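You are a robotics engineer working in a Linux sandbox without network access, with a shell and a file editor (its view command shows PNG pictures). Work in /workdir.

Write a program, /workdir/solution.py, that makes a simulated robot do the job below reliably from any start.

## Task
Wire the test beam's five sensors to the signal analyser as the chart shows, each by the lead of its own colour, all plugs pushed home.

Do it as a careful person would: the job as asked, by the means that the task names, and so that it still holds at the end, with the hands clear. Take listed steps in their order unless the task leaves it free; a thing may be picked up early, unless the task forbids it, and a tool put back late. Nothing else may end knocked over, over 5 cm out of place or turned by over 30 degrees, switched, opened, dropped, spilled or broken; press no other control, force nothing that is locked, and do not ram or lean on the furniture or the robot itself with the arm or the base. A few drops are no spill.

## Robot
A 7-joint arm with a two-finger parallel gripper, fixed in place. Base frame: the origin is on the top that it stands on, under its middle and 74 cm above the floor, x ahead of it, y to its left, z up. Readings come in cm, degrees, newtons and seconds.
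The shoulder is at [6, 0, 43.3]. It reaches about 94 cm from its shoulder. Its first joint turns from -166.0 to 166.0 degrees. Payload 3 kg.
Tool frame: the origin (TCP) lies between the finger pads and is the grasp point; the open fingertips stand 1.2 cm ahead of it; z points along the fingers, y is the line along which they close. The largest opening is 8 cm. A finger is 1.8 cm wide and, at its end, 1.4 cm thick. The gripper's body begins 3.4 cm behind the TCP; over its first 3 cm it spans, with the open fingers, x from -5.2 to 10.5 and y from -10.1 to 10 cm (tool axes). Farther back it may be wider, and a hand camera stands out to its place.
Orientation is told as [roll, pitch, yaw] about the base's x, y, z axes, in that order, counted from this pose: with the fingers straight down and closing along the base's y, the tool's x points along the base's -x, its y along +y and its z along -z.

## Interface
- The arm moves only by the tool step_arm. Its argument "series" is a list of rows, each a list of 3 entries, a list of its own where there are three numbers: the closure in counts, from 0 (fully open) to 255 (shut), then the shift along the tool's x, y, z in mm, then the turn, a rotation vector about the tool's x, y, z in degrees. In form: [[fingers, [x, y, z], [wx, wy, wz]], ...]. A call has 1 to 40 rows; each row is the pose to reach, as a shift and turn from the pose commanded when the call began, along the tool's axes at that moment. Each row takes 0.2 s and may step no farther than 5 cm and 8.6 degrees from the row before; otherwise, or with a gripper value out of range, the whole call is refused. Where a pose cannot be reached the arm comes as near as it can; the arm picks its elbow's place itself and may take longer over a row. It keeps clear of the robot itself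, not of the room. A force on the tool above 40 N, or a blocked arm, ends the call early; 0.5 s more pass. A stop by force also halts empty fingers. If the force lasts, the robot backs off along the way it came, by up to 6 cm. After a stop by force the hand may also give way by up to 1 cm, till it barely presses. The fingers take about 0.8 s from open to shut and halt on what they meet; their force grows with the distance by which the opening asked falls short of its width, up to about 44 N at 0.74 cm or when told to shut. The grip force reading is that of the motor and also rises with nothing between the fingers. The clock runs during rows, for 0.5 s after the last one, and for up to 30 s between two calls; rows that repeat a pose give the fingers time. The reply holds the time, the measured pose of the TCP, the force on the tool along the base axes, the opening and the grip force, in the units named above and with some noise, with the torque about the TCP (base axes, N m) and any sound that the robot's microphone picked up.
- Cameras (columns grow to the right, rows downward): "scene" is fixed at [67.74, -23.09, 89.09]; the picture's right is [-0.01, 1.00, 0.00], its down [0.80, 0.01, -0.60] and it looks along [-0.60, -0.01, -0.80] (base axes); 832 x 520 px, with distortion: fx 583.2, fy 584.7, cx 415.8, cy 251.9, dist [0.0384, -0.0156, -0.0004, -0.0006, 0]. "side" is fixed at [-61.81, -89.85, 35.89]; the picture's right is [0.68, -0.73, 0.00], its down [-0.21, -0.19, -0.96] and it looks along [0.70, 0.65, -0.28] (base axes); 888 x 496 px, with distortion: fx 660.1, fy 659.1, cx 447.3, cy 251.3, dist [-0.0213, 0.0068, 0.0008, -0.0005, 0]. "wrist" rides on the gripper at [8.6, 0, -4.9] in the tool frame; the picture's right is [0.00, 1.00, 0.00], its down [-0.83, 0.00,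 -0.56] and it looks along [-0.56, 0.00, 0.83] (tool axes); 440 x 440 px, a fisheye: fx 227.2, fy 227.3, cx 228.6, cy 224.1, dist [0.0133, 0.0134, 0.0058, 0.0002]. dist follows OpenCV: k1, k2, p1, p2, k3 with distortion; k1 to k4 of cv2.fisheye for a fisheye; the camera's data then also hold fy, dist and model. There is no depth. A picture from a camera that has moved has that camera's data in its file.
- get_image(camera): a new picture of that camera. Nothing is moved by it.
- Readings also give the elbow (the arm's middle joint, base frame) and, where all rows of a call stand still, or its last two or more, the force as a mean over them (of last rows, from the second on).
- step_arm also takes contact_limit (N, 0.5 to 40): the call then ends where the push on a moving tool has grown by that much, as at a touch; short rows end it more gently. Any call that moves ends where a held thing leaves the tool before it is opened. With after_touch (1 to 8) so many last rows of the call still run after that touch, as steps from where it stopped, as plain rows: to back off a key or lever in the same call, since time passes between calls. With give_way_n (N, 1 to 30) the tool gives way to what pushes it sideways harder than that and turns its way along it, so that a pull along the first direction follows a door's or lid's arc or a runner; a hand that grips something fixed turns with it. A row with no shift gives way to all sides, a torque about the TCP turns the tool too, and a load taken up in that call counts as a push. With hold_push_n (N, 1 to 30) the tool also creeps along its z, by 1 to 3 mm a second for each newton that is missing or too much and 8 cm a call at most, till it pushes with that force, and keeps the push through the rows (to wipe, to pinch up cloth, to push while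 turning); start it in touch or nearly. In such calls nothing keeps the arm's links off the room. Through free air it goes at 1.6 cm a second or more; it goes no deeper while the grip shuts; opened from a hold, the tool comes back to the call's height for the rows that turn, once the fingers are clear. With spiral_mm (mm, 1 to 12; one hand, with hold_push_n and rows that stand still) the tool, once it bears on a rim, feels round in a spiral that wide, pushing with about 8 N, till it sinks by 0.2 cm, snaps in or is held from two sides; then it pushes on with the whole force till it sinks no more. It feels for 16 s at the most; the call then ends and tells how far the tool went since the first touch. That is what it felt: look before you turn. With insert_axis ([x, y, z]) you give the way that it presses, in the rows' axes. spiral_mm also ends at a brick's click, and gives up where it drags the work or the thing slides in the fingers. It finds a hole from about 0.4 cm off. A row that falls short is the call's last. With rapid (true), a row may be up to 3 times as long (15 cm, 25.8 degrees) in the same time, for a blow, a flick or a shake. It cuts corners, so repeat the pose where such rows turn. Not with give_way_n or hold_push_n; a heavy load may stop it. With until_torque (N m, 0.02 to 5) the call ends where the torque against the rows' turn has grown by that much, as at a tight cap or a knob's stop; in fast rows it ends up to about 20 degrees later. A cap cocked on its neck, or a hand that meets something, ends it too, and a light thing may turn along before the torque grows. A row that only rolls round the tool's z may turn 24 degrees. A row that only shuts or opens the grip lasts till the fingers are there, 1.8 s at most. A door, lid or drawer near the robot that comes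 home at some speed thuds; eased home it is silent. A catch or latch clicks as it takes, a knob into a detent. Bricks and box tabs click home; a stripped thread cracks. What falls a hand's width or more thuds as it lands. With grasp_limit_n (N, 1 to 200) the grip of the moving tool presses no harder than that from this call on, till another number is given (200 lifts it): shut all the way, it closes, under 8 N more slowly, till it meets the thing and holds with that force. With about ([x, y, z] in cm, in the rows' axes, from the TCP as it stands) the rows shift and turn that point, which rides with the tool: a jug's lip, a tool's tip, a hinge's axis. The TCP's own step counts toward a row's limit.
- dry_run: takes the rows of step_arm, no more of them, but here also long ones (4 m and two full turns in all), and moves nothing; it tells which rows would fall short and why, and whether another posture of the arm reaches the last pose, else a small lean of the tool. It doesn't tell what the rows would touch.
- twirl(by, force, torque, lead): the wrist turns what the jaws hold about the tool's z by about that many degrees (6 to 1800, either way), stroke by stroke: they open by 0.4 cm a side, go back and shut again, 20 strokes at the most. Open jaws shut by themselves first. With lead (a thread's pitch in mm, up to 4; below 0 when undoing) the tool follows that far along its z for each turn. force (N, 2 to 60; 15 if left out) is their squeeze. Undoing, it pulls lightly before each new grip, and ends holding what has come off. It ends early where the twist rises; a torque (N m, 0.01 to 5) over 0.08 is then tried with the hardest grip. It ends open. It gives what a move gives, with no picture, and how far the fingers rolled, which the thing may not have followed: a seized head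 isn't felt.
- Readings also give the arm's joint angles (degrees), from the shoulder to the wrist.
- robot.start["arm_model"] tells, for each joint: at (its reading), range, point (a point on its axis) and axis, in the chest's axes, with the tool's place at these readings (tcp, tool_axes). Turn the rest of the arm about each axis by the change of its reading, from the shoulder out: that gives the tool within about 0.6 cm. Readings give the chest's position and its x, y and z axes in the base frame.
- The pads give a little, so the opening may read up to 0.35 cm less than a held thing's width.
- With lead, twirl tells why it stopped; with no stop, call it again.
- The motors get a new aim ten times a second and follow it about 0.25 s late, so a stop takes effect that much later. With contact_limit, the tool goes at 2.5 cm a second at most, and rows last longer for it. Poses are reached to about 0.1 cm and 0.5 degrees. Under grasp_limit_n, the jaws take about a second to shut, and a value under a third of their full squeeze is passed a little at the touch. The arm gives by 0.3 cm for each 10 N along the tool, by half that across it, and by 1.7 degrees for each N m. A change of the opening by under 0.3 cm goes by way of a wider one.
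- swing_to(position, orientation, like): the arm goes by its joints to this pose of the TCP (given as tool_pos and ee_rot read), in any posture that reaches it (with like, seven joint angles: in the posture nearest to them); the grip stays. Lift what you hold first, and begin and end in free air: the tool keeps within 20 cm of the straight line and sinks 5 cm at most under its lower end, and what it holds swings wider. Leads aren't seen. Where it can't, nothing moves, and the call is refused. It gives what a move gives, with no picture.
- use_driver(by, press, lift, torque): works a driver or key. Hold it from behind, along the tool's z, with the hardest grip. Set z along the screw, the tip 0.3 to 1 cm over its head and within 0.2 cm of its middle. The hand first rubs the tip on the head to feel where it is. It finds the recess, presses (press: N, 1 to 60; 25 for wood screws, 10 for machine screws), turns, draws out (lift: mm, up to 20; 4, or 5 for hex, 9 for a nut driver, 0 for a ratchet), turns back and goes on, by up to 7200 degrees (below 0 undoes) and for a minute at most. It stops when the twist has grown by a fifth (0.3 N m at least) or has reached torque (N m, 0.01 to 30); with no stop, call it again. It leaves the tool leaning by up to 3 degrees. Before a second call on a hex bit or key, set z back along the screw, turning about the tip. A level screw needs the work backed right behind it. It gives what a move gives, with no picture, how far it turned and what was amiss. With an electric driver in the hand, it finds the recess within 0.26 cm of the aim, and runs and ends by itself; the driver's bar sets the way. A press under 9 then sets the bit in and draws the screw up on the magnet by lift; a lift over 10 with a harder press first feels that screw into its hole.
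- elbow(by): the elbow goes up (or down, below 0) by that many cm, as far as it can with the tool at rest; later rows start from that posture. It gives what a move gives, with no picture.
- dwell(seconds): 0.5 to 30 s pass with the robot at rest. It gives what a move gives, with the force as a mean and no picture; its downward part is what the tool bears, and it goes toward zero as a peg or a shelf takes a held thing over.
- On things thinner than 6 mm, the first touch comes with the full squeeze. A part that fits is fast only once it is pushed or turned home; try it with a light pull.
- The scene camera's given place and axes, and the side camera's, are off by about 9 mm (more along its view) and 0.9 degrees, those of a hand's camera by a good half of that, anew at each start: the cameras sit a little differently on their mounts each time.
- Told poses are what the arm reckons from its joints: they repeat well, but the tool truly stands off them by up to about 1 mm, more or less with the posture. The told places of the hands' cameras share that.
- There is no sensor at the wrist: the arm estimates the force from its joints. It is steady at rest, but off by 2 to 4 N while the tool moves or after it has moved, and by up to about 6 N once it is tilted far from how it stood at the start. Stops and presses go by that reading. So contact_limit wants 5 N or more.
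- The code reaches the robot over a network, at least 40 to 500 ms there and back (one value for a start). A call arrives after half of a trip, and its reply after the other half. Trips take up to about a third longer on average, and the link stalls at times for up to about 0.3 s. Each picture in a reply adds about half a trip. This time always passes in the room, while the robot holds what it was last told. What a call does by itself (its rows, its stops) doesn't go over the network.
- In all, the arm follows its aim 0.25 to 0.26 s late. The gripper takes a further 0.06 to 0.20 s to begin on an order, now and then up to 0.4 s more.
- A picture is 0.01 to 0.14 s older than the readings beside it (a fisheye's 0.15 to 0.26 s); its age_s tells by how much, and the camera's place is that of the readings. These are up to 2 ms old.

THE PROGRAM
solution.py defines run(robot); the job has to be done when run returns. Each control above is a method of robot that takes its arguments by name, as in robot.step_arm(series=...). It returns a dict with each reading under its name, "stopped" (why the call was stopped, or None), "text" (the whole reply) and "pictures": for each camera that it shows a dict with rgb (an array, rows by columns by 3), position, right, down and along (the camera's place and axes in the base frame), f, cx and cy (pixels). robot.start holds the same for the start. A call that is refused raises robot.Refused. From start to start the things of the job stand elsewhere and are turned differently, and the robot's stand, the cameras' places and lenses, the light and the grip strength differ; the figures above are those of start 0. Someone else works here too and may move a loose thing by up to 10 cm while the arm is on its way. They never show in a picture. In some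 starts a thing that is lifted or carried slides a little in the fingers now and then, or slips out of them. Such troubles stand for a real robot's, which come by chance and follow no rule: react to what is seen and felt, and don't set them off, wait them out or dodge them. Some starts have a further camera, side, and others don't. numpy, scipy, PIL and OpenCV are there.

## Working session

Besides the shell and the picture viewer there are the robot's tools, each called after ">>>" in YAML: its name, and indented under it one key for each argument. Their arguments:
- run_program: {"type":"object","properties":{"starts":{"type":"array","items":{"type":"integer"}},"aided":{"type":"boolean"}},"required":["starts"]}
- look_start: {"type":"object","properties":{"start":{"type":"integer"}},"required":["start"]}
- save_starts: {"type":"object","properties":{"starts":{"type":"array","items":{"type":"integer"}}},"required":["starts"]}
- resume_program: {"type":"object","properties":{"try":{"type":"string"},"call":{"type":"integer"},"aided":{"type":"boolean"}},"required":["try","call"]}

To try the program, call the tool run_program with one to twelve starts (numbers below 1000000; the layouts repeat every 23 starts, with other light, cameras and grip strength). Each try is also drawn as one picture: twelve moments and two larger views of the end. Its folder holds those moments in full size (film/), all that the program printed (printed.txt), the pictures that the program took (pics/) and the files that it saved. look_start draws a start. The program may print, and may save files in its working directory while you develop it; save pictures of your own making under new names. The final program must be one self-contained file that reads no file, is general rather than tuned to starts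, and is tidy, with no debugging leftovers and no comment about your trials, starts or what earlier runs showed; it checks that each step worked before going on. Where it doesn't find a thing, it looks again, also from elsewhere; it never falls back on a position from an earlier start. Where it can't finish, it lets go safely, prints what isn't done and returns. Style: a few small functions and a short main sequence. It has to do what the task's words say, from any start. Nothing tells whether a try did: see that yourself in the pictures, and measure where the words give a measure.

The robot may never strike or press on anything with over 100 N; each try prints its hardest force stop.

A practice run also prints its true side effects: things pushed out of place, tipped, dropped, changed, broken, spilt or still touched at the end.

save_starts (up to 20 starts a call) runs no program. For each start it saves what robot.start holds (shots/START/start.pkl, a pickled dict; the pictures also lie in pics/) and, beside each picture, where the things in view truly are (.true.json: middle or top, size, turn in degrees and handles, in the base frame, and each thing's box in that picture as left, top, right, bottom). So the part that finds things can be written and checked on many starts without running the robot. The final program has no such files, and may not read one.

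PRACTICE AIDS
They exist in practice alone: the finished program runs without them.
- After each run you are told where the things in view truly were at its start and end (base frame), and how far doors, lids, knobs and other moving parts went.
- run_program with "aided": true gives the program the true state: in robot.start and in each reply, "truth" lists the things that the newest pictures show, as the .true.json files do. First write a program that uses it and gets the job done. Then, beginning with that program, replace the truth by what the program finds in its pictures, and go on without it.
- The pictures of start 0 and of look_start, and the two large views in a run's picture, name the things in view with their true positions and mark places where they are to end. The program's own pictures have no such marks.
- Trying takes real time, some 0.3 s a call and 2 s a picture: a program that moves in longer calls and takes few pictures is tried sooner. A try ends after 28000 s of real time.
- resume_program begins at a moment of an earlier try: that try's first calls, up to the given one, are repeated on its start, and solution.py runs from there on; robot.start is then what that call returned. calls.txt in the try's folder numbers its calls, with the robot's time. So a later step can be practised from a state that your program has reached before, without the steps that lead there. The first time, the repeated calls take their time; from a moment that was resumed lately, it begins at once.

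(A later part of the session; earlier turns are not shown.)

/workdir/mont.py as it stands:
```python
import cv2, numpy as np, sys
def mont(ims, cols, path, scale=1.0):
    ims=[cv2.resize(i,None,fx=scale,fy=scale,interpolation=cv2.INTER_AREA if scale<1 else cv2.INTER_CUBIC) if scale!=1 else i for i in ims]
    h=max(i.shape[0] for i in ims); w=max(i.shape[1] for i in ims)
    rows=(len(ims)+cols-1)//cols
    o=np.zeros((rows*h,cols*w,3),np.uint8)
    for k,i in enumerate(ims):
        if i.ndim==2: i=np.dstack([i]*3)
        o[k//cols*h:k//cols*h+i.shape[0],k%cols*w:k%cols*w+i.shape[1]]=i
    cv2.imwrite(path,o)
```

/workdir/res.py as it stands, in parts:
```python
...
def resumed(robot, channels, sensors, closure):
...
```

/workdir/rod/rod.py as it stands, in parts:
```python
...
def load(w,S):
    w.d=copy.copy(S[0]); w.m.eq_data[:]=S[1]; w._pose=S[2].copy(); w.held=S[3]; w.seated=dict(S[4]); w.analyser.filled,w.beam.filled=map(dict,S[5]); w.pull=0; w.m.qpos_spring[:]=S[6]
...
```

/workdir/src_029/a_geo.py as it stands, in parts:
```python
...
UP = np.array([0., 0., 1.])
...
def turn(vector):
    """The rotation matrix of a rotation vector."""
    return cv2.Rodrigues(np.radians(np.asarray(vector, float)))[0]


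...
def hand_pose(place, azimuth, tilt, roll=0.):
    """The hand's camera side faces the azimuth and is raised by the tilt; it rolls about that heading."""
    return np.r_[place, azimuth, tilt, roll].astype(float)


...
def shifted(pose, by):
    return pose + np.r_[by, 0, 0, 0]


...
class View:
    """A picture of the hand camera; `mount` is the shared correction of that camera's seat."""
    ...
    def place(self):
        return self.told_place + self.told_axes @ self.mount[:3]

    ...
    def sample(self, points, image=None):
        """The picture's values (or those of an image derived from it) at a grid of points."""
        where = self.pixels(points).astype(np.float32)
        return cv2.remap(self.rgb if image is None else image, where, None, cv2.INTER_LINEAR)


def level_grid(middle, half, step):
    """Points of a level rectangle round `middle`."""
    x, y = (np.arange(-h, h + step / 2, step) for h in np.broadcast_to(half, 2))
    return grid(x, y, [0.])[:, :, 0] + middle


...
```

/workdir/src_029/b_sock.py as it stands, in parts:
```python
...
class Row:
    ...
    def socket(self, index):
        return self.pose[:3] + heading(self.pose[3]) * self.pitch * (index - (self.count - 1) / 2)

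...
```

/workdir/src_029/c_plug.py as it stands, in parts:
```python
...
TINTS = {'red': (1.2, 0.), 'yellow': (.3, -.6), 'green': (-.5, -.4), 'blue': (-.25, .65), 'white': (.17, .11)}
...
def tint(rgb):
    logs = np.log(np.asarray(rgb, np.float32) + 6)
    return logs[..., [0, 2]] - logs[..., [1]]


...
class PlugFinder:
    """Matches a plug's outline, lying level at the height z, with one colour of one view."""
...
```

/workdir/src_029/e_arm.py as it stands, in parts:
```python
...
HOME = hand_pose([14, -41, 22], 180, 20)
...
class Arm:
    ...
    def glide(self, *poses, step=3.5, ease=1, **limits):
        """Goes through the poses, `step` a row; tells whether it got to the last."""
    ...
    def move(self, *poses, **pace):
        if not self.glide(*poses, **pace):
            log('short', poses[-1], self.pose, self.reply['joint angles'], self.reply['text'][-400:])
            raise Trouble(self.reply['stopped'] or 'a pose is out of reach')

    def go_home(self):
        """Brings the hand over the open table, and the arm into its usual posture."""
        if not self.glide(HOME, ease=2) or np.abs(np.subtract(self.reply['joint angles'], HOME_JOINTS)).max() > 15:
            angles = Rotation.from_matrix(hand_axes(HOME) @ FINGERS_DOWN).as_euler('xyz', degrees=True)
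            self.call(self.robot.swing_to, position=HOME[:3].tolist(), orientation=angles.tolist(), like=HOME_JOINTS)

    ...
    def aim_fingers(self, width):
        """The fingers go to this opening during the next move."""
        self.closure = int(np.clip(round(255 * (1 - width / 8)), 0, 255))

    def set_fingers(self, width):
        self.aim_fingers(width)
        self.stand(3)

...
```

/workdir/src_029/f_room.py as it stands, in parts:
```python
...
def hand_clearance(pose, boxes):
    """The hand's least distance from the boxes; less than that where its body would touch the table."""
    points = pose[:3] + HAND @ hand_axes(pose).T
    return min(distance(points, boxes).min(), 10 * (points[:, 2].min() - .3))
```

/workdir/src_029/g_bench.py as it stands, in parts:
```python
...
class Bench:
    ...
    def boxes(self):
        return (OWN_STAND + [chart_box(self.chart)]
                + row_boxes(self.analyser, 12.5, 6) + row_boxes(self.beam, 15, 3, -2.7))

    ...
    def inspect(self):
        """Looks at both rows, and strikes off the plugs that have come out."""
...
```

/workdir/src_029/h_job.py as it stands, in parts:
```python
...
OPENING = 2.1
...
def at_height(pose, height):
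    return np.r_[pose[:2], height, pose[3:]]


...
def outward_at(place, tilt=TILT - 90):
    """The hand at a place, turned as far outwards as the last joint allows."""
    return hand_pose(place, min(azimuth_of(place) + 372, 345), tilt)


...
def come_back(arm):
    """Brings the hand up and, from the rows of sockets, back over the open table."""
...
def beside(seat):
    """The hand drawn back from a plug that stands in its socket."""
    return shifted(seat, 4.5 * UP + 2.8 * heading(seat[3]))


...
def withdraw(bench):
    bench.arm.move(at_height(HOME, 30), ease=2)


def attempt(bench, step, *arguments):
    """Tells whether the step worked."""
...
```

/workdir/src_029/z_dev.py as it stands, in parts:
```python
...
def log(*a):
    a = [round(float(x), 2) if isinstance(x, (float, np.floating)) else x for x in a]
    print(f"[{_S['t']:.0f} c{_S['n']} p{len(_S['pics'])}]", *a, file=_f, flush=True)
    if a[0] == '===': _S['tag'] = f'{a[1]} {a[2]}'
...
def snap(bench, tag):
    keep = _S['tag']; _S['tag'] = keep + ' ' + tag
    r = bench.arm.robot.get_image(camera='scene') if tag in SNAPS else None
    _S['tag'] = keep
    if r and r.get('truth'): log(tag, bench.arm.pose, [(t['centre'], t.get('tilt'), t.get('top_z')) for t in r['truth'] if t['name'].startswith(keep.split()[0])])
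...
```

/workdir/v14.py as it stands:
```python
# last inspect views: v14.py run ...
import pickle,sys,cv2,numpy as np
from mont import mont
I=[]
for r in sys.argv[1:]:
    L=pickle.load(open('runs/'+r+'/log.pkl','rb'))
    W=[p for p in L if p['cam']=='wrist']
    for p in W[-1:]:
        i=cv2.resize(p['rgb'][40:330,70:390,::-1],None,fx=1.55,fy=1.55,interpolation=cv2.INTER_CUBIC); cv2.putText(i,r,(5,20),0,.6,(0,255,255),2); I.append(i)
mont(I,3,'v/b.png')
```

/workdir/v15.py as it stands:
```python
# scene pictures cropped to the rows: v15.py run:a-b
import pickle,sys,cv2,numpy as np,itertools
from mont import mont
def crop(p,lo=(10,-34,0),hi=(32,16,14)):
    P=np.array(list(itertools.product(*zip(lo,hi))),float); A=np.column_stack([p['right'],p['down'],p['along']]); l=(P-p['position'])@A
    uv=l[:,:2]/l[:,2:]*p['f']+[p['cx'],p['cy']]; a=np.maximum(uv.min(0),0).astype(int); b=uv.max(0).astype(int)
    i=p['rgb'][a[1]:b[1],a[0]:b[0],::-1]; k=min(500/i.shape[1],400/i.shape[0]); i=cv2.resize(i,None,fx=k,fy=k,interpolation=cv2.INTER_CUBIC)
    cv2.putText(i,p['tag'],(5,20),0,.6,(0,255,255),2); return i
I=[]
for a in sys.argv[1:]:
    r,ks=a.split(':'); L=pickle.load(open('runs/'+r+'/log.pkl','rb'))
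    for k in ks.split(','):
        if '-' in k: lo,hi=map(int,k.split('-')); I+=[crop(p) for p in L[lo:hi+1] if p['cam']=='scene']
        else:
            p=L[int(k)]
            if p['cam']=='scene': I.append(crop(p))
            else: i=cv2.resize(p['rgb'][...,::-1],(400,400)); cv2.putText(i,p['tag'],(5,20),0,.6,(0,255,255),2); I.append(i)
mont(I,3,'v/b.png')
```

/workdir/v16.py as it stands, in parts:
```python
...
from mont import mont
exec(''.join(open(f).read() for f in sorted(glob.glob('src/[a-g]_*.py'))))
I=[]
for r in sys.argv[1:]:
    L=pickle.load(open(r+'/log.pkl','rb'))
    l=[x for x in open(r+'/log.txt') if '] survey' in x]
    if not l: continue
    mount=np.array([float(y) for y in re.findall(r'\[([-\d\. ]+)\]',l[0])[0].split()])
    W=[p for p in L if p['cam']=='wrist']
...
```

```bash
cd /workdir; cut -c1-130 runs/031_start157/log.txt | grep -v options | head -30; python v15.py 031_start157:2,0-30 | head
```

```text
[432 c16 p3] NOTE step_arm None ['heard: pop']
[438 c18 p4] after [ 13.75 -40.93  26.09 -59.3  -45.    -0.  ] [([6.7, -33.5, 0.3], None, 0.7), ([4.2, -20.7, 0.7], 90, None), ([5
[438 c18 p4] azimuth 0.0 0.5
[454 c23 p5] socket [22.44  8.26  5.68] [-0.05 -0.01  0.  ] 1.27
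[454 c23 p5] error -0.12 -0.07 0.0
[458 c25 p5] out -0.12
[463 c26 p5] pushed [ 0.03 -0.04 -1.02] [1.3, -2.3, 2.3] True
[471 c30 p6] after [ 14.19 -40.95  26.05 -58.8  -44.9    0.  ] [([6.7, -33.5, 0.3], None, 0.7), ([4.2, -20.7, 0.7], 90, None), ([5
[506 c43 p8] NOTE step_arm None ['heard: pop']
[512 c45 p9] after [ 14.02 -41.04  25.78 -59.27 -45.3    0.07] [([6.7, -33.5, 0.3], None, 0.7), ([4.2, -20.7, 0.7], 90, None), ([5
[527 c51 p10] after [  5.84 -42.78  18.08 230.27  44.6    0.07] [([6.6, -33.1, 0.3], None, 0.7), ([4.2, -20.6, 0.7], 90, None), ([
[531 c54 p11] plugs yellow [array([  3.  , -45.95, 211.5 ,   0.91]), array([ 24.9 , -19.32, 203.25,   0.64])]
[542 c57 p11] flattened [ 0.04 -0.03  0.03]
[546 c61 p12] close [  2.92 -45.77 208.5 ] 0.93 (0, 45, 0)
[546 c61 p12] under [ 0. -0. -0.] 0.0
[552 c63 p12] down 0.08 None
[554 c64 p12] gripped 0.08 1.27
[555 c65 p12] azimuth 0.0 0.5
[569 c70 p13] socket [22.44  8.26  5.68] [-0.02 -0.03  0.  ] 1.27
[569 c70 p13] error -0.06 -0.07 -1.5
[573 c72 p13] out -0.06
[578 c73 p13] pushed [ 0.09 -0.02 -1.07] [0.6, -1.6, 0.6] True
[586 c77 p14] after [ 13.87 -40.96  25.93 -58.97 -45.1    0.07] [([6.5, -33.1, 0.3], None, 0.7), ([4.2, -20.6, 0.7], 90, None), ([
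[600 c85 p17] end [ 13.79 -41.02  29.92 179.63  20.1    0.09] [([6.5, -33.1, 0.3], None, 0.7), ([4.2, -20.6, 0.7], 90, None), ([5.
[600 c85 p17] real 1102.45
```

View /workdir/v/b.png

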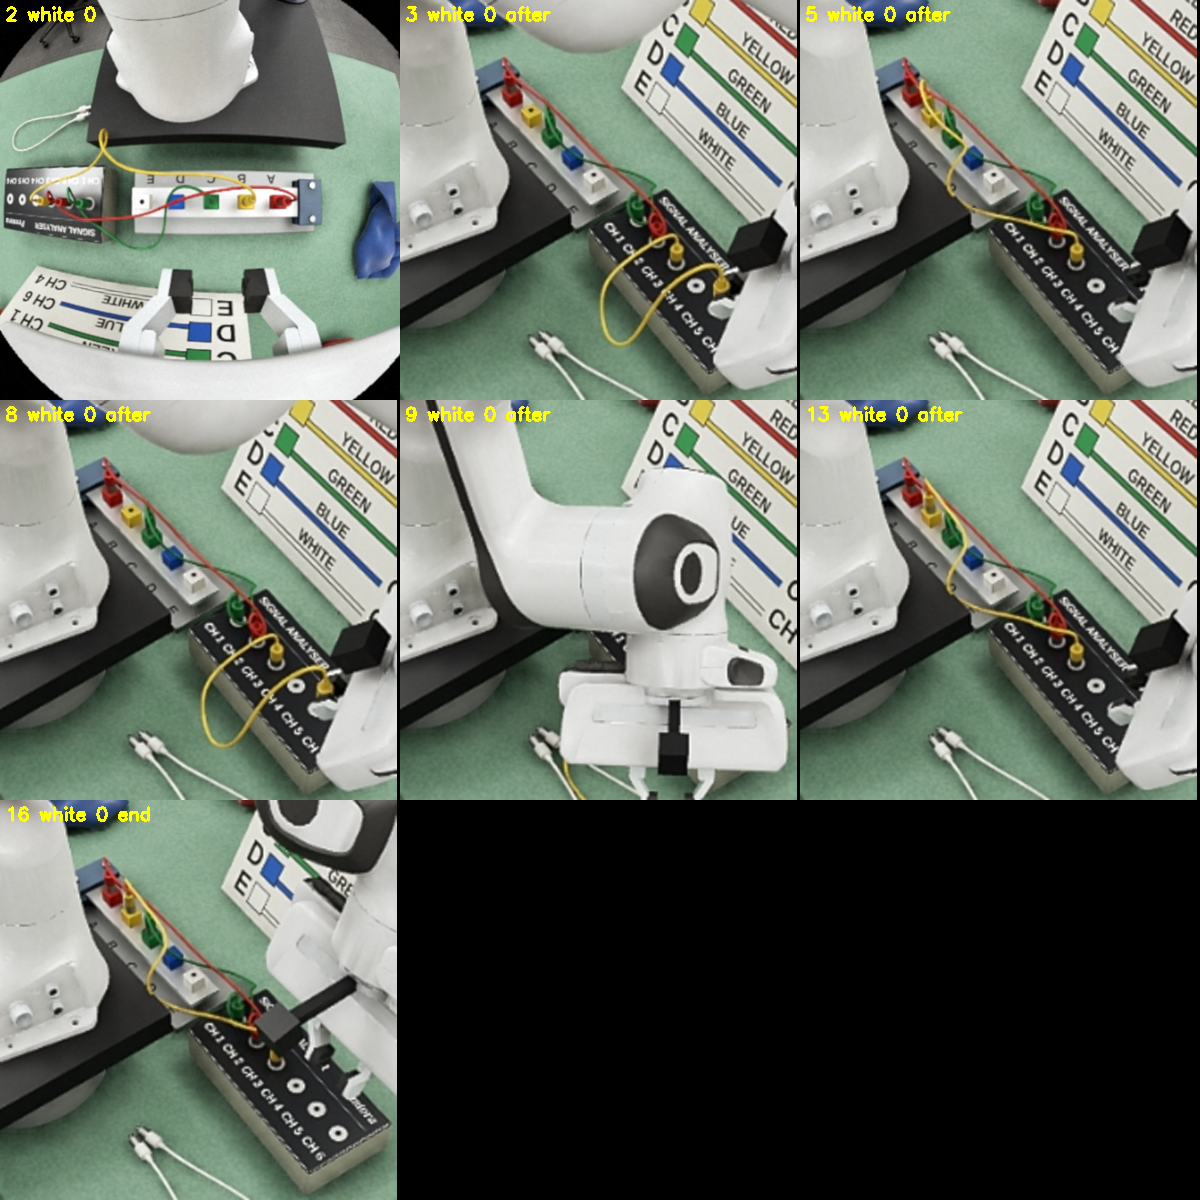

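```bash
cd /workdir && cat > exp/e43.py <<'E'

def comb(b, az, tilt, z, end):
    arm = b.arm
    gap = (b.analyser.socket(0) + b.beam.socket(4)) / 2
    way = [hand_pose([13.5, -17, z], az, tilt), hand_pose([18, gap[1] - 2, z], az, tilt), hand_pose([gap[0], gap[1], z], az, tilt), hand_pose([gap[0] + end, gap[1], z], az, tilt)]
    log('clear', [round(hand_clearance(p, b.boxes()), 1) for p in way])
    arm.aim_fingers(0)
    arm.go_home()
    arm.move(at_height(shifted(way[0], [0, -3, 0]), 22), at_height(way[0], 16), ease=3)
    arm.glide(way[0], step=.5, contact_limit=8)
    log('down', arm.pose, arm.reply['stopped']); snap(b, 'after')
    arm.glide(*way[1:], step=.5, contact_limit=9)
    log('swept', arm.pose, arm.reply['stopped'], arm.reply['force'], arm.reply['text'][-500:-200]); snap(b, 'after')
    arm.move(at_height(arm.pose, 22), step=1.5)

def run(robot):
    b, v = resumed(robot, [0, 1, 2], [0, 1, 2], 173)
    arm = b.arm
    attempt(b, comb, *map(float, v))
    b.inspect()
    withdraw(b); snap(b, 'end')
E
python res.py exp/e43.py 029_start157:167:180:5:8.5:7
```

```text
{(14.02, -40.96, 26.0): ([[-0.39, 0.01, -0.33, 0.15, -0.43, -0.08], [22.18, -25.14, 5.25, -92.79], [22.44, 3.46, 5.68, -89.98], [37.28, -11.94, -2.75]], ['180', '5', '8.5', '7'])}
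```

>>> resume_program:
  try: "029_start157"
  call: 167

```text
start 157: the program ran to its end; ended at 416 s after 11 calls; force stops 0; side effects: hk yellow lead is still touched; picture: runs/032_start157/film.png
truly, at the start (base frame, cm): red lead middle [-7.1, -31.8, 0.3]; red plug middle [-8.8, -18.9, 0.7], turned 180.0 degrees; red plug middle [-4.8, -18.9, 0.7], turned 0.0 degrees; yellow lead middle [9.3, -61.0, 0.3]; yellow plug middle [-3.6, -62.9, 0.7], turned -90.0 degrees; yellow plug middle [-3.6, -58.9, 0.7], turned 90.0 degrees; green lead middle [0.0, -31.9, 0.3]; green plug middle [-2.0, -18.9, 0.7], turned 180.0 degrees; green plug middle [2.0, -18.9, 0.7], turned 0.0 degrees; blue lead middle [10.0, -53.5, 0.3]; blue plug middle [-2.9, -55.4, 0.7], turned -91.0 degrees; blue plug middle [-2.9, -51.4, 0.7], turned 89.0 degrees; white lead middle [7.2, -33.8, 0.3]; white plug middle [4.9, -20.9, 0.7], turned -180.0 degrees; white plug middle [8.9, -20.8, 0.7], turned 1.0 degrees
truly, at the end (base frame, cm): red lead middle [22.9, -5.4, 9.0]; red plug middle [22.5, -19.2, 6.5], turned 164.0 degrees; red plug middle [22.5, 13.0, 6.9], turned 131.0 degrees; yellow lead middle [18.9, -7.8, 10.6]; yellow plug middle [22.4, -23.2, 6.5], turned 164.0 degrees; yellow plug middle [22.4, 8.2, 7.0], turned 164.0 degrees; green lead middle [24.6, -7.8, 5.9]; green plug middle [22.7, -15.2, 6.5], turned 168.0 degrees; green plug middle [22.5, 3.4, 6.9], turned 151.0 degrees; blue lead middle [9.8, -54.0, 0.3]; blue plug middle [-3.0, -56.7, 0.7], turned 94.0 degrees; blue plug middle [-2.8, -54.4, 0.7], turned 101.0 degrees; white lead middle [6.7, -33.5, 0.3]; white plug middle [4.2, -20.7, 0.7], turned 5.0 degrees; white plug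 middle [5.8, -20.9, 0.7], turned 12.0 degrees; signal analyser middle [22.3, -25.2, 2.6], turned -93.0 degrees
```

```bash
cd /workdir; cut -c1-600 runs/032_start157/log.txt | head -12; cut -c1-170 runs/032_start157/moves.txt
```

```text
[0 c0 p0] clear [-1.3, 2.1, 0.4, 4.0]
[404 c3 p0] short [ 13.5 -17.   16.  180.    5.    0. ] [ 13.61 -23.9   21.98 180.     7.6   -0.  ] [-123.3, -83.2, 91.8, 173.8, 84.1, 79.5, -116.0] asp_force: 22.5
joint angles: [-123.3, -83.2, 91.8, 173.8, 84.1, 79.5, -116.0]
elbow: [30.11, 21.7, 46.79]
out of reach, approached as far as the arm can: row 7 (row 7: joint 4 at its end (1 is at the shoulder); short by 0.9 cm and 1.0 degrees)
joints allow a turn about the tool's z of: [230.0, -90.0]
chest position: [0.0, 0.0, 43.29]
chest axes: [[1.0, 0.0, 0.0], [0.0, 1.0, 0.0], [0.0, 0.0, 1.0]]
[404 c3 p0] TROUBLE comb a pose is out of reach
[416 c11 p3] real 61.69
1 step_arm  399.6 [14.01, -41.1, 22.01] [-0.1, 20.3, 0.0] [-0.1, -1.1, 0.4] 0.0 [-95, 6, 20, 147, -36, 38, -44]  
2 swing_to  400.9 [14.03, -41.0, 21.97] [-0.1, 20.3, 0.1] [0.1, -0.5, -0.9] 0.0 [-115, 7, 40, 147, -40, 40, -42]  
3 step_arm  404.4 [13.61, -23.9, 21.98] [0.0, 7.6, 0.0] [-1.2, -2.0, 1.0] 0.0 [-123, -83, 92, 174, 84, 80, -116]  
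4 step_arm  406.4 [27.17, -25.14, 24.07] [0.0, 34.9, -0.2] [0.2, -3.1, 0.7] 0.0 [-124, -81, 94, 147, 53, 82, -84]  
5 dwell {'seconds': 0.5} 407.4 [27.17, -25.14, 24.07] [0.0, 34.9, -0.2] [0.4, -2.9, 0.5] 0.0 [-124, -81, 94, 147, 53, 82, -85]  
7 step_arm  410.5 [27.36, 3.46, 24.03] [0.0, 34.9, -0.1] [-0.1, -1.1, 1.8] 0.0 [-68, -80, 88, 158, 59, 106, -48]  
8 dwell {'seconds': 0.5} 411.6 [27.37, 3.45, 24.03] [0.0, 34.9, -0.1] [-0.1, -0.6, 1.8] 0.0 [-68, -80, 88, 158, 59, 106, -48]  
10 step_arm  415.6 [14.18, -41.09, 29.99] [0.2, 20.3, 0.1] [-1.1, -1.6, -0.8] 0.0 [-157, -68, 85, 143, 53, 66, -112]  
```

```bash
cd /workdir && cat > exp/e44.py <<'E'

def swivel(bench, row, index, sign, strokes):
    arm, (offset, drop) = bench.arm, row.filled[index]
    def turned(angle):
        return np.r_[row.socket(index) + turn(angle * UP) @ offset[:3], offset[3] + angle, offset[4:]]
    seat = turned(0)
    log('clear', [round(hand_clearance(turned(a), bench.boxes()), 1) for a in (-15, -12, 0, 12, 15)])
    arm.aim_fingers(OPENING + .5)
    arm.go_home()
    arm.move(outward_at([14, -41, 26]), outward_at([21, min(seat[1], -24), 27]), at_height(beside(seat), 26), beside(seat), ease=3)
    arm.move(seat, step=.4, contact_limit=10)
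    for _ in range(strokes):
        arm.move(turned(-12 * sign), contact_limit=12)
        arm.set_fingers(0)
        arm.move(turned(0), turned(12 * sign), contact_limit=15)
        log('turned', arm.reply['force'], arm.reply['wrist_torque'], arm.width)
        arm.set_fingers(OPENING + .5)
    arm.move(seat, beside(seat))
    come_back(arm)

def run(robot):
    b, v = resumed(robot, [0, 1, 2], [0, 1, 2], 173)
    arm = b.arm
    attempt(b, swivel, b.analyser, 2, -1, 4); snap(b, 'after')
    b.inspect()
    attempt(b, swivel, b.beam, 1, 1, 4); snap(b, 'after')
    b.inspect()
    withdraw(b); snap(b, 'end')
E
python res.py exp/e44.py 029_start157:167
```

```text
{(14.02, -40.96, 26.0): ([[-0.39, 0.01, -0.33, 0.15, -0.43, -0.08], [22.18, -25.14, 5.25, -92.79], [22.44, 3.46, 5.68, -89.98], [37.28, -11.94, -2.75]], [])}
```

>>> resume_program:
  try: "029_start157"
  call: 167

```text
start 157: the program ran to its end; ended at 525 s after 61 calls; force stops 0; side effects: none; picture: runs/033_start157/film.png
truly, at the start (base frame, cm): red lead middle [-7.1, -31.8, 0.3]; red plug middle [-8.8, -18.9, 0.7], turned 180.0 degrees; red plug middle [-4.8, -18.9, 0.7], turned 0.0 degrees; yellow lead middle [9.3, -61.0, 0.3]; yellow plug middle [-3.6, -62.9, 0.7], turned -90.0 degrees; yellow plug middle [-3.6, -58.9, 0.7], turned 90.0 degrees; green lead middle [0.0, -31.9, 0.3]; green plug middle [-2.0, -18.9, 0.7], turned 180.0 degrees; green plug middle [2.0, -18.9, 0.7], turned 0.0 degrees; blue lead middle [10.0, -53.5, 0.3]; blue plug middle [-2.9, -55.4, 0.7], turned -91.0 degrees; blue plug middle [-2.9, -51.4, 0.7], turned 89.0 degrees; white lead middle [7.2, -33.8, 0.3]; white plug middle [4.9, -20.9, 0.7], turned -180.0 degrees; white plug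 middle [8.9, -20.8, 0.7], turned 1.0 degrees
truly, at the end (base frame, cm): red lead middle [22.5, -5.5, 8.9]; red plug middle [22.5, -19.2, 6.5], turned 164.0 degrees; red plug middle [22.5, 13.0, 6.9], turned 131.0 degrees; yellow lead middle [20.7, -7.5, 11.6]; yellow plug middle [22.3, -23.2, 6.6], turned 69.0 degrees; yellow plug middle [22.5, 8.2, 7.0], turned -100.0 degrees; green lead middle [24.6, -7.9, 5.8]; green plug middle [22.7, -15.2, 6.5], turned 168.0 degrees; green plug middle [22.5, 3.4, 6.9], turned 151.0 degrees; blue lead middle [9.8, -54.0, 0.3]; blue plug middle [-3.0, -56.7, 0.7], turned 94.0 degrees; blue plug middle [-2.8, -54.4, 0.7], turned 101.0 degrees; white lead middle [6.7, -33.5, 0.3]; white plug middle [4.2, -20.7, 0.7], turned 5.0 degrees; white plug middle [5.8, -20.9, 0.7], turned 12.0 degrees; signal analyser middle [22.3, -25.2, 2.6], turned -93.0 degrees
```

```bash
cd /workdir; cut -c1-120 runs/033_start157/log.txt | head -16; python v15.py 033_start157:0,1,2,3,4,5
```

```text
[0 c0 p0] clear [0.6, 0.4, 0.1, 0.1, 0.1]
[418 c7 p0] turned [4.1, -4.1, 2.3] [-0.22, 0.06, 0.04] 1.3
[424 c11 p0] turned [1.5, -4.8, -0.8] [-0.41, 0.19, 0.09] 1.3
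[431 c15 p0] turned [1.2, -7.6, -1.4] [-0.18, -0.04, -0.05] 1.29
[438 c19 p0] turned [1.3, -6.5, 1.1] [-0.27, -0.27, 0.01] 1.29
[457 c29 p3] clear [0.6, 0.7, 0.9, 0.7, 0.6]
[482 c37 p3] turned [-0.1, -5.4, -0.1] [-0.04, 0.03, -0.06] 1.3
[488 c41 p3] turned [2.8, -3.9, 0.6] [-0.18, -0.06, -0.07] 1.29
[495 c45 p3] turned [-0.3, -5.9, 0.3] [0.01, -0.23, -0.17] 1.29
[501 c49 p3] turned [-1.5, -7.6, 3.5] [0.04, 0.0, -0.11] 1.27
[525 c61 p7] real 300.36
```

View /workdir/v/b.png

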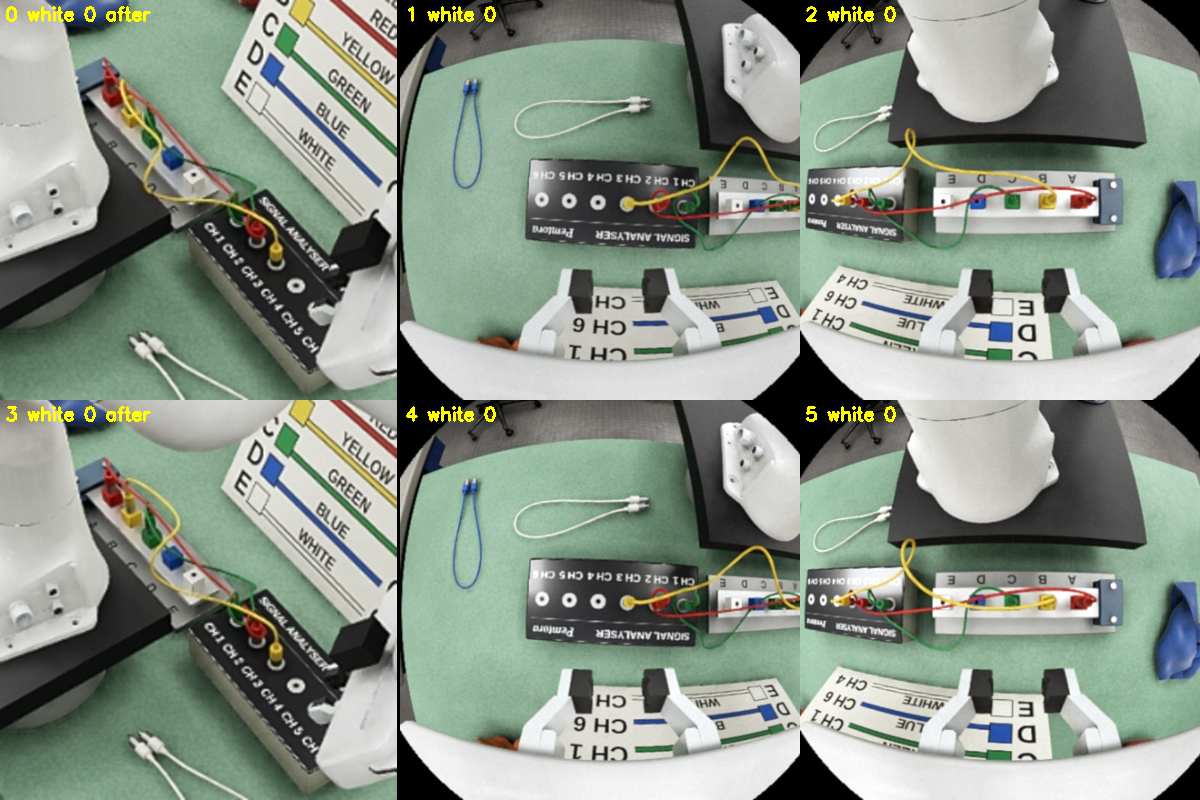

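```bash
cd /workdir && cat > t_stand.py <<'E'
import pickle,sys,cv2,numpy as np,glob,re
exec(''.join(open(f).read() for f in sorted(glob.glob('src/[a-g]_*.py'))))
def log(*a): pass
edge=np.r_[np.linspace([13.7,0,10],[14.7,0,10],11),np.linspace([14.7,0,9.7],[14.7,0,7.3],9)]
pts=edge[:,None]+np.arange(-12.8,10,.1)[:,None]*[0,1,0]
for r in sys.argv[1:]:
    L=pickle.load(open(r+'/log.pkl','rb'))
    l=[x for x in open(r+'/log.txt') if '] survey' in x]
    if not l: l=[x for x in open('runs/029_start157/log.txt') if '] survey' in x]
    mount=np.array([float(y) for y in re.findall(r'\[([-\d\. ]+)\]',l[0])[0].split()])
    W=[p for p in L if p['cam']=='wrist']
    home=[p for p in W if np.linalg.norm(np.subtract(p['tool'][0],HOME[:3]))<1] or [p for p in pickle.load(open('runs/029_start157/log.pkl','rb')) if p['cam']=='wrist' and np.linalg.norm(np.subtract(p['tool'][0],HOME[:3]))<1]
    tt=np.median(tint(View(home[-1],mount).sample(level_grid([3,-45,0],(12,22),.5))),(0,1))
    v=View(W[-1],mount)
    if v.place[1]<-5 or v.place[2]<30: print(r,'no view'); continue
    print(r[5:],{c:(int((m:=v.sample(pts,PlugFinder(v,c,tt).maps)[...,0]).__gt__(.5).sum()),round(float(m.max()),2)) for c in TINTS})
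E
python t_stand.py runs/026_start* runs/027_start* runs/029_start* runs/033_start157 | tr -d "'"
```

```text
026_start47 {red: (0, 0.36), yellow: (0, 0.39), green: (0, 0.36), blue: (0, 0.0), white: (141, 0.93)}
026_start49 {red: (0, 0.16), yellow: (0, 0.07), green: (0, 0.13), blue: (0, 0.0), white: (14, 0.57)}
026_start50 {red: (0, 0.41), yellow: (0, 0.48), green: (0, 0.25), blue: (0, 0.15), white: (5, 0.56)}
026_start52 {red: (0, 0.17), yellow: (0, 0.03), green: (0, 0.14), blue: (0, 0.0), white: (0, 0.17)}
026_start54 {red: (0, 0.31), yellow: (0, 0.39), green: (0, 0.28), blue: (0, 0.0), white: (50, 0.78)}
026_start56 {red: (0, 0.27), yellow: (0, 0.42), green: (0, 0.15), blue: (0, 0.0), white: (0, 0.06)}
026_start57 {red: (0, 0.14), yellow: (0, 0.06), green: (0, 0.16), blue: (0, 0.0), white: (0, 0.32)}
026_start59 {red: (0, 0.12), yellow: (0, 0.14), green: (0, 0.25), blue: (0, 0.0), white: (10, 0.61)}
026_start60 {red: (0, 0.27), yellow: (0, 0.42), green: (0, 0.0), blue: (0, 0.0), white: (0, 0.44)}
026_start61 {red: (0, 0.24), yellow: (0, 0.23), green: (0, 0.07), blue: (0, 0.0), white: (1, 0.51)}
026_start62 {red: (0, 0.29), yellow: (0, 0.45), green: (0, 0.24), blue: (0, 0.0), white: (25, 0.64)}
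026_start68 {red: (0, 0.2), yellow: (0, 0.35), green: (0, 0.32), blue: (0, 0.0), white: (50, 0.71)}
027_start101 {red: (0, 0.21), yellow: (0, 0.15), green: (0, 0.04), blue: (0, 0.0), white: (0, 0.0)}
027_start103 {red: (0, 0.24), yellow: (0, 0.4), green: (0, 0.02), blue: (0, 0.0), white: (0, 0.29)}
027_start104 {red: (0, 0.44), yellow: (0, 0.47), green: (0, 0.49), blue: (0, 0.0), white: (110, 0.83)}
027_start107 {red: (0, 0.22), yellow: (0, 0.1), green: (0, 0.18), blue: (0, 0.0), white: (0, 0.43)}
runs/027_start109 no view
027_start110 {red: (0, 0.24), yellow: (0, 0.36), green: (0, 0.0), blue: (0, 0.0), white: (2, 0.52)}
027_start111 {red: (0, 0.32), yellow: (0, 0.4), green: (0, 0.26), blue: (0, 0.0), white: (29, 0.66)}
027_start112 {red: (0, 0.32), yellow: (0, 0.37), green: (0, 0.02), blue: (0, 0.0), white: (0, 0.44)}
027_start113 {red: (0, 0.2), yellow: (0, 0.35), green: (0, 0.18), blue: (0, 0.0), white: (97, 0.82)}
027_start115 {red: (0, 0.34), yellow: (0, 0.18), green: (0, 0.0), blue: (0, 0.0), white: (4, 0.52)}
027_start117 {red: (0, 0.33), yellow: (43, 0.7), green: (0, 0.38), blue: (0, 0.0), white: (49, 0.72)}
runs/027_start122 no view
029_start109 {red: (0, 0.2), yellow: (0, 0.14), green: (0, 0.06), blue: (0, 0.0), white: (0, 0.38)}
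029_start111 {red: (0, 0.26), yellow: (0, 0.43), green: (0, 0.12), blue: (0, 0.0), white: (18, 0.62)}
029_start117 {red: (0, 0.28), yellow: (15, 0.67), green: (0, 0.4), blue: (0, 0.0), white: (52, 0.81)}
029_start122 {red: (0, 0.23), yellow: (0, 0.13), green: (0, 0.11), blue: (0, 0.0), white: (16, 0.64)}
029_start139 {red: (0, 0.23), yellow: (0, 0.33), green: (0, 0.45), blue: (0, 0.0), white: (195, 1.0)}
029_start140 {red: (0, 0.26), yellow: (0, 0.36), green: (0, 0.09), blue: (0, 0.0), white: (100, 0.93)}
029_start141 {red: (0, 0.32), yellow: (0, 0.41), green: (0, 0.02), blue: (0, 0.0), white: (2, 0.52)}
029_start145 {red: (0, 0.27), yellow: (0, 0.35), green: (0, 0.09), blue: (0, 0.0), white: (2, 0.51)}
029_start147 {red: (0, 0.32), yellow: (0, 0.44), green: (1, 0.6), blue: (0, 0.06), white: (0, 0.43)}
029_start149 {red: (0, 0.29), yellow: (0, 0.16), green: (0, 0.44), blue: (0, 0.0), white: (11, 0.57)}
029_start155 {red: (0, 0.27), yellow: (0, 0.34), green: (0, 0.34), blue: (0, 0.14), white: (7, 0.59)}
029_start157 {red: (0, 0.24), yellow: (377, 1.0), green: (0, 0.05), blue: (0, 0.0), white: (0, 0.44)}
033_start157 {red: (0, 0.31), yellow: (291, 1.0), green: (0, 0.07), blue: (0, 0.0), white: (0, 0.19)}
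```

```bash
cd /workdir && python - <<'E'
t=open('t_stand.py').read()
i=t.index("    print(r[5:],{c")
t=t[:i]+'''    rgb=v.sample(pts); plate=np.median(rgb[:11],(0,1)); ratio=((rgb+6)/(plate+6)).max(2); lit=ratio>1.7
    col=min(TINTS,key=lambda c:np.linalg.norm(np.median(tint(rgb[lit]),0)-tint(plate)+TINTS['white']-TINTS[c])) if lit.any() else ''
    print(r[5:],plate.round(),round(float(ratio.max()),2),lit.sum(),col,end=' | ')
'''
open('t_stand.py','w').write(t)
E
python t_stand.py runs/026_start* runs/027_start* runs/029_start* runs/033_start157 | tr -d "'"
```

```text
026_start47 [41. 43. 43.] 1.91 198 white | 026_start49 [52. 55. 59.] 1.43 0  | 026_start50 [44. 44. 47.] 1.44 0  | 026_start52 [40. 41. 43.] 2.52 58 white | 026_start54 [56. 56. 58.] 1.32 0  | 026_start56 [35. 34. 31.] 1.75 30 white | 026_start57 [55. 57. 59.] 1.45 0  | 026_start59 [59. 63. 63.] 1.41 0  | 026_start60 [56. 50. 43.] 1.48 0  | 026_start61 [51. 50. 50.] 1.33 0  | 026_start62 [57. 55. 53.] 1.51 0  | 026_start68 [64. 64. 60.] 1.39 0  | 027_start101 [48. 46. 46.] 1.86 11 white | 027_start103 [58. 54. 51.] 1.53 0  | 027_start104 [50. 50. 48.] 1.54 0  | 027_start107 [23. 22. 23.] 2.3 527 white | runs/027_start109 no view
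027_start110 [66. 62. 60.] 1.26 0  | 027_start111 [45. 43. 39.] 1.37 0  | 027_start112 [48. 44. 42.] 1.62 0  | 027_start113 [69. 67. 64.] 1.37 0  | 027_start115 [57. 54. 52.] 1.38 0  | 027_start117 [69. 66. 58.] 1.47 0  | runs/027_start122 no view
029_start109 [64. 65. 63.] 1.56 0  | 029_start111 [48. 46. 42.] 1.47 0  | 029_start117 [62. 58. 52.] 1.5 0  | 029_start122 [48. 48. 49.] 1.62 0  | 029_start139 [61. 63. 64.] 1.37 0  | 029_start140 [56. 54. 52.] 1.31 0  | 029_start141 [35. 33. 32.] 1.77 75 white | 029_start145 [44. 41. 39.] 1.67 0  | 029_start147 [39. 39. 38.] 1.89 209 white | 029_start149 [46. 46. 47.] 1.61 0  | 029_start155 [58. 58. 59.] 1.53 0  | 029_start157 [59. 59. 57.] 3.46 224 yellow | 033_start157 [55. 54. 53.] 3.88 184 yellow | 
```

```bash
cd /workdir && sed -i 's/plate=np.median(rgb\[:11\],(0,1))/plate=np.percentile(rgb,88,(0,1))/; s/ratio>1.7/ratio>1.55/' t_stand.py && python t_stand.py runs/026_start* runs/027_start* runs/029_start* runs/033_start157 | tr -d "'" | sed 's/\[[^]]*\]//g; s/_start/:/g'
```

```text
026:47  1.3 0  | 026:49  1.3 0  | 026:50  1.29 0  | 026:52  2.3 58 white | 026:54  1.15 0  | 026:56  1.23 0  | 026:57  1.16 0  | 026:59  1.23 0  | 026:60  1.32 0  | 026:61  1.19 0  | 026:62  1.35 0  | 026:68  1.24 0  | 027:101  1.53 0  | 027:103  1.16 0  | 027:104  1.37 0  | 027:107  1.39 0  | runs/027:109 no view
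027:110  1.12 0  | 027:111  1.23 0  | 027:112  1.38 0  | 027:113  1.18 0  | 027:115  1.22 0  | 027:117  1.32 0  | runs/027:122 no view
029:109  1.23 0  | 029:111  1.29 0  | 029:117  1.33 0  | 029:122  1.18 0  | 029:139  1.13 0  | 029:140  1.16 0  | 029:141  1.38 0  | 029:145  1.21 0  | 029:147  1.31 0  | 029:149  1.3 0  | 029:155  1.18 0  | 029:157  2.85 193 yellow | 033:157  3.08 156 yellow | 
```

```bash
cd /workdir && python v14.py 026_start52 027_start101 029_start141
```

```text
(no output)
```

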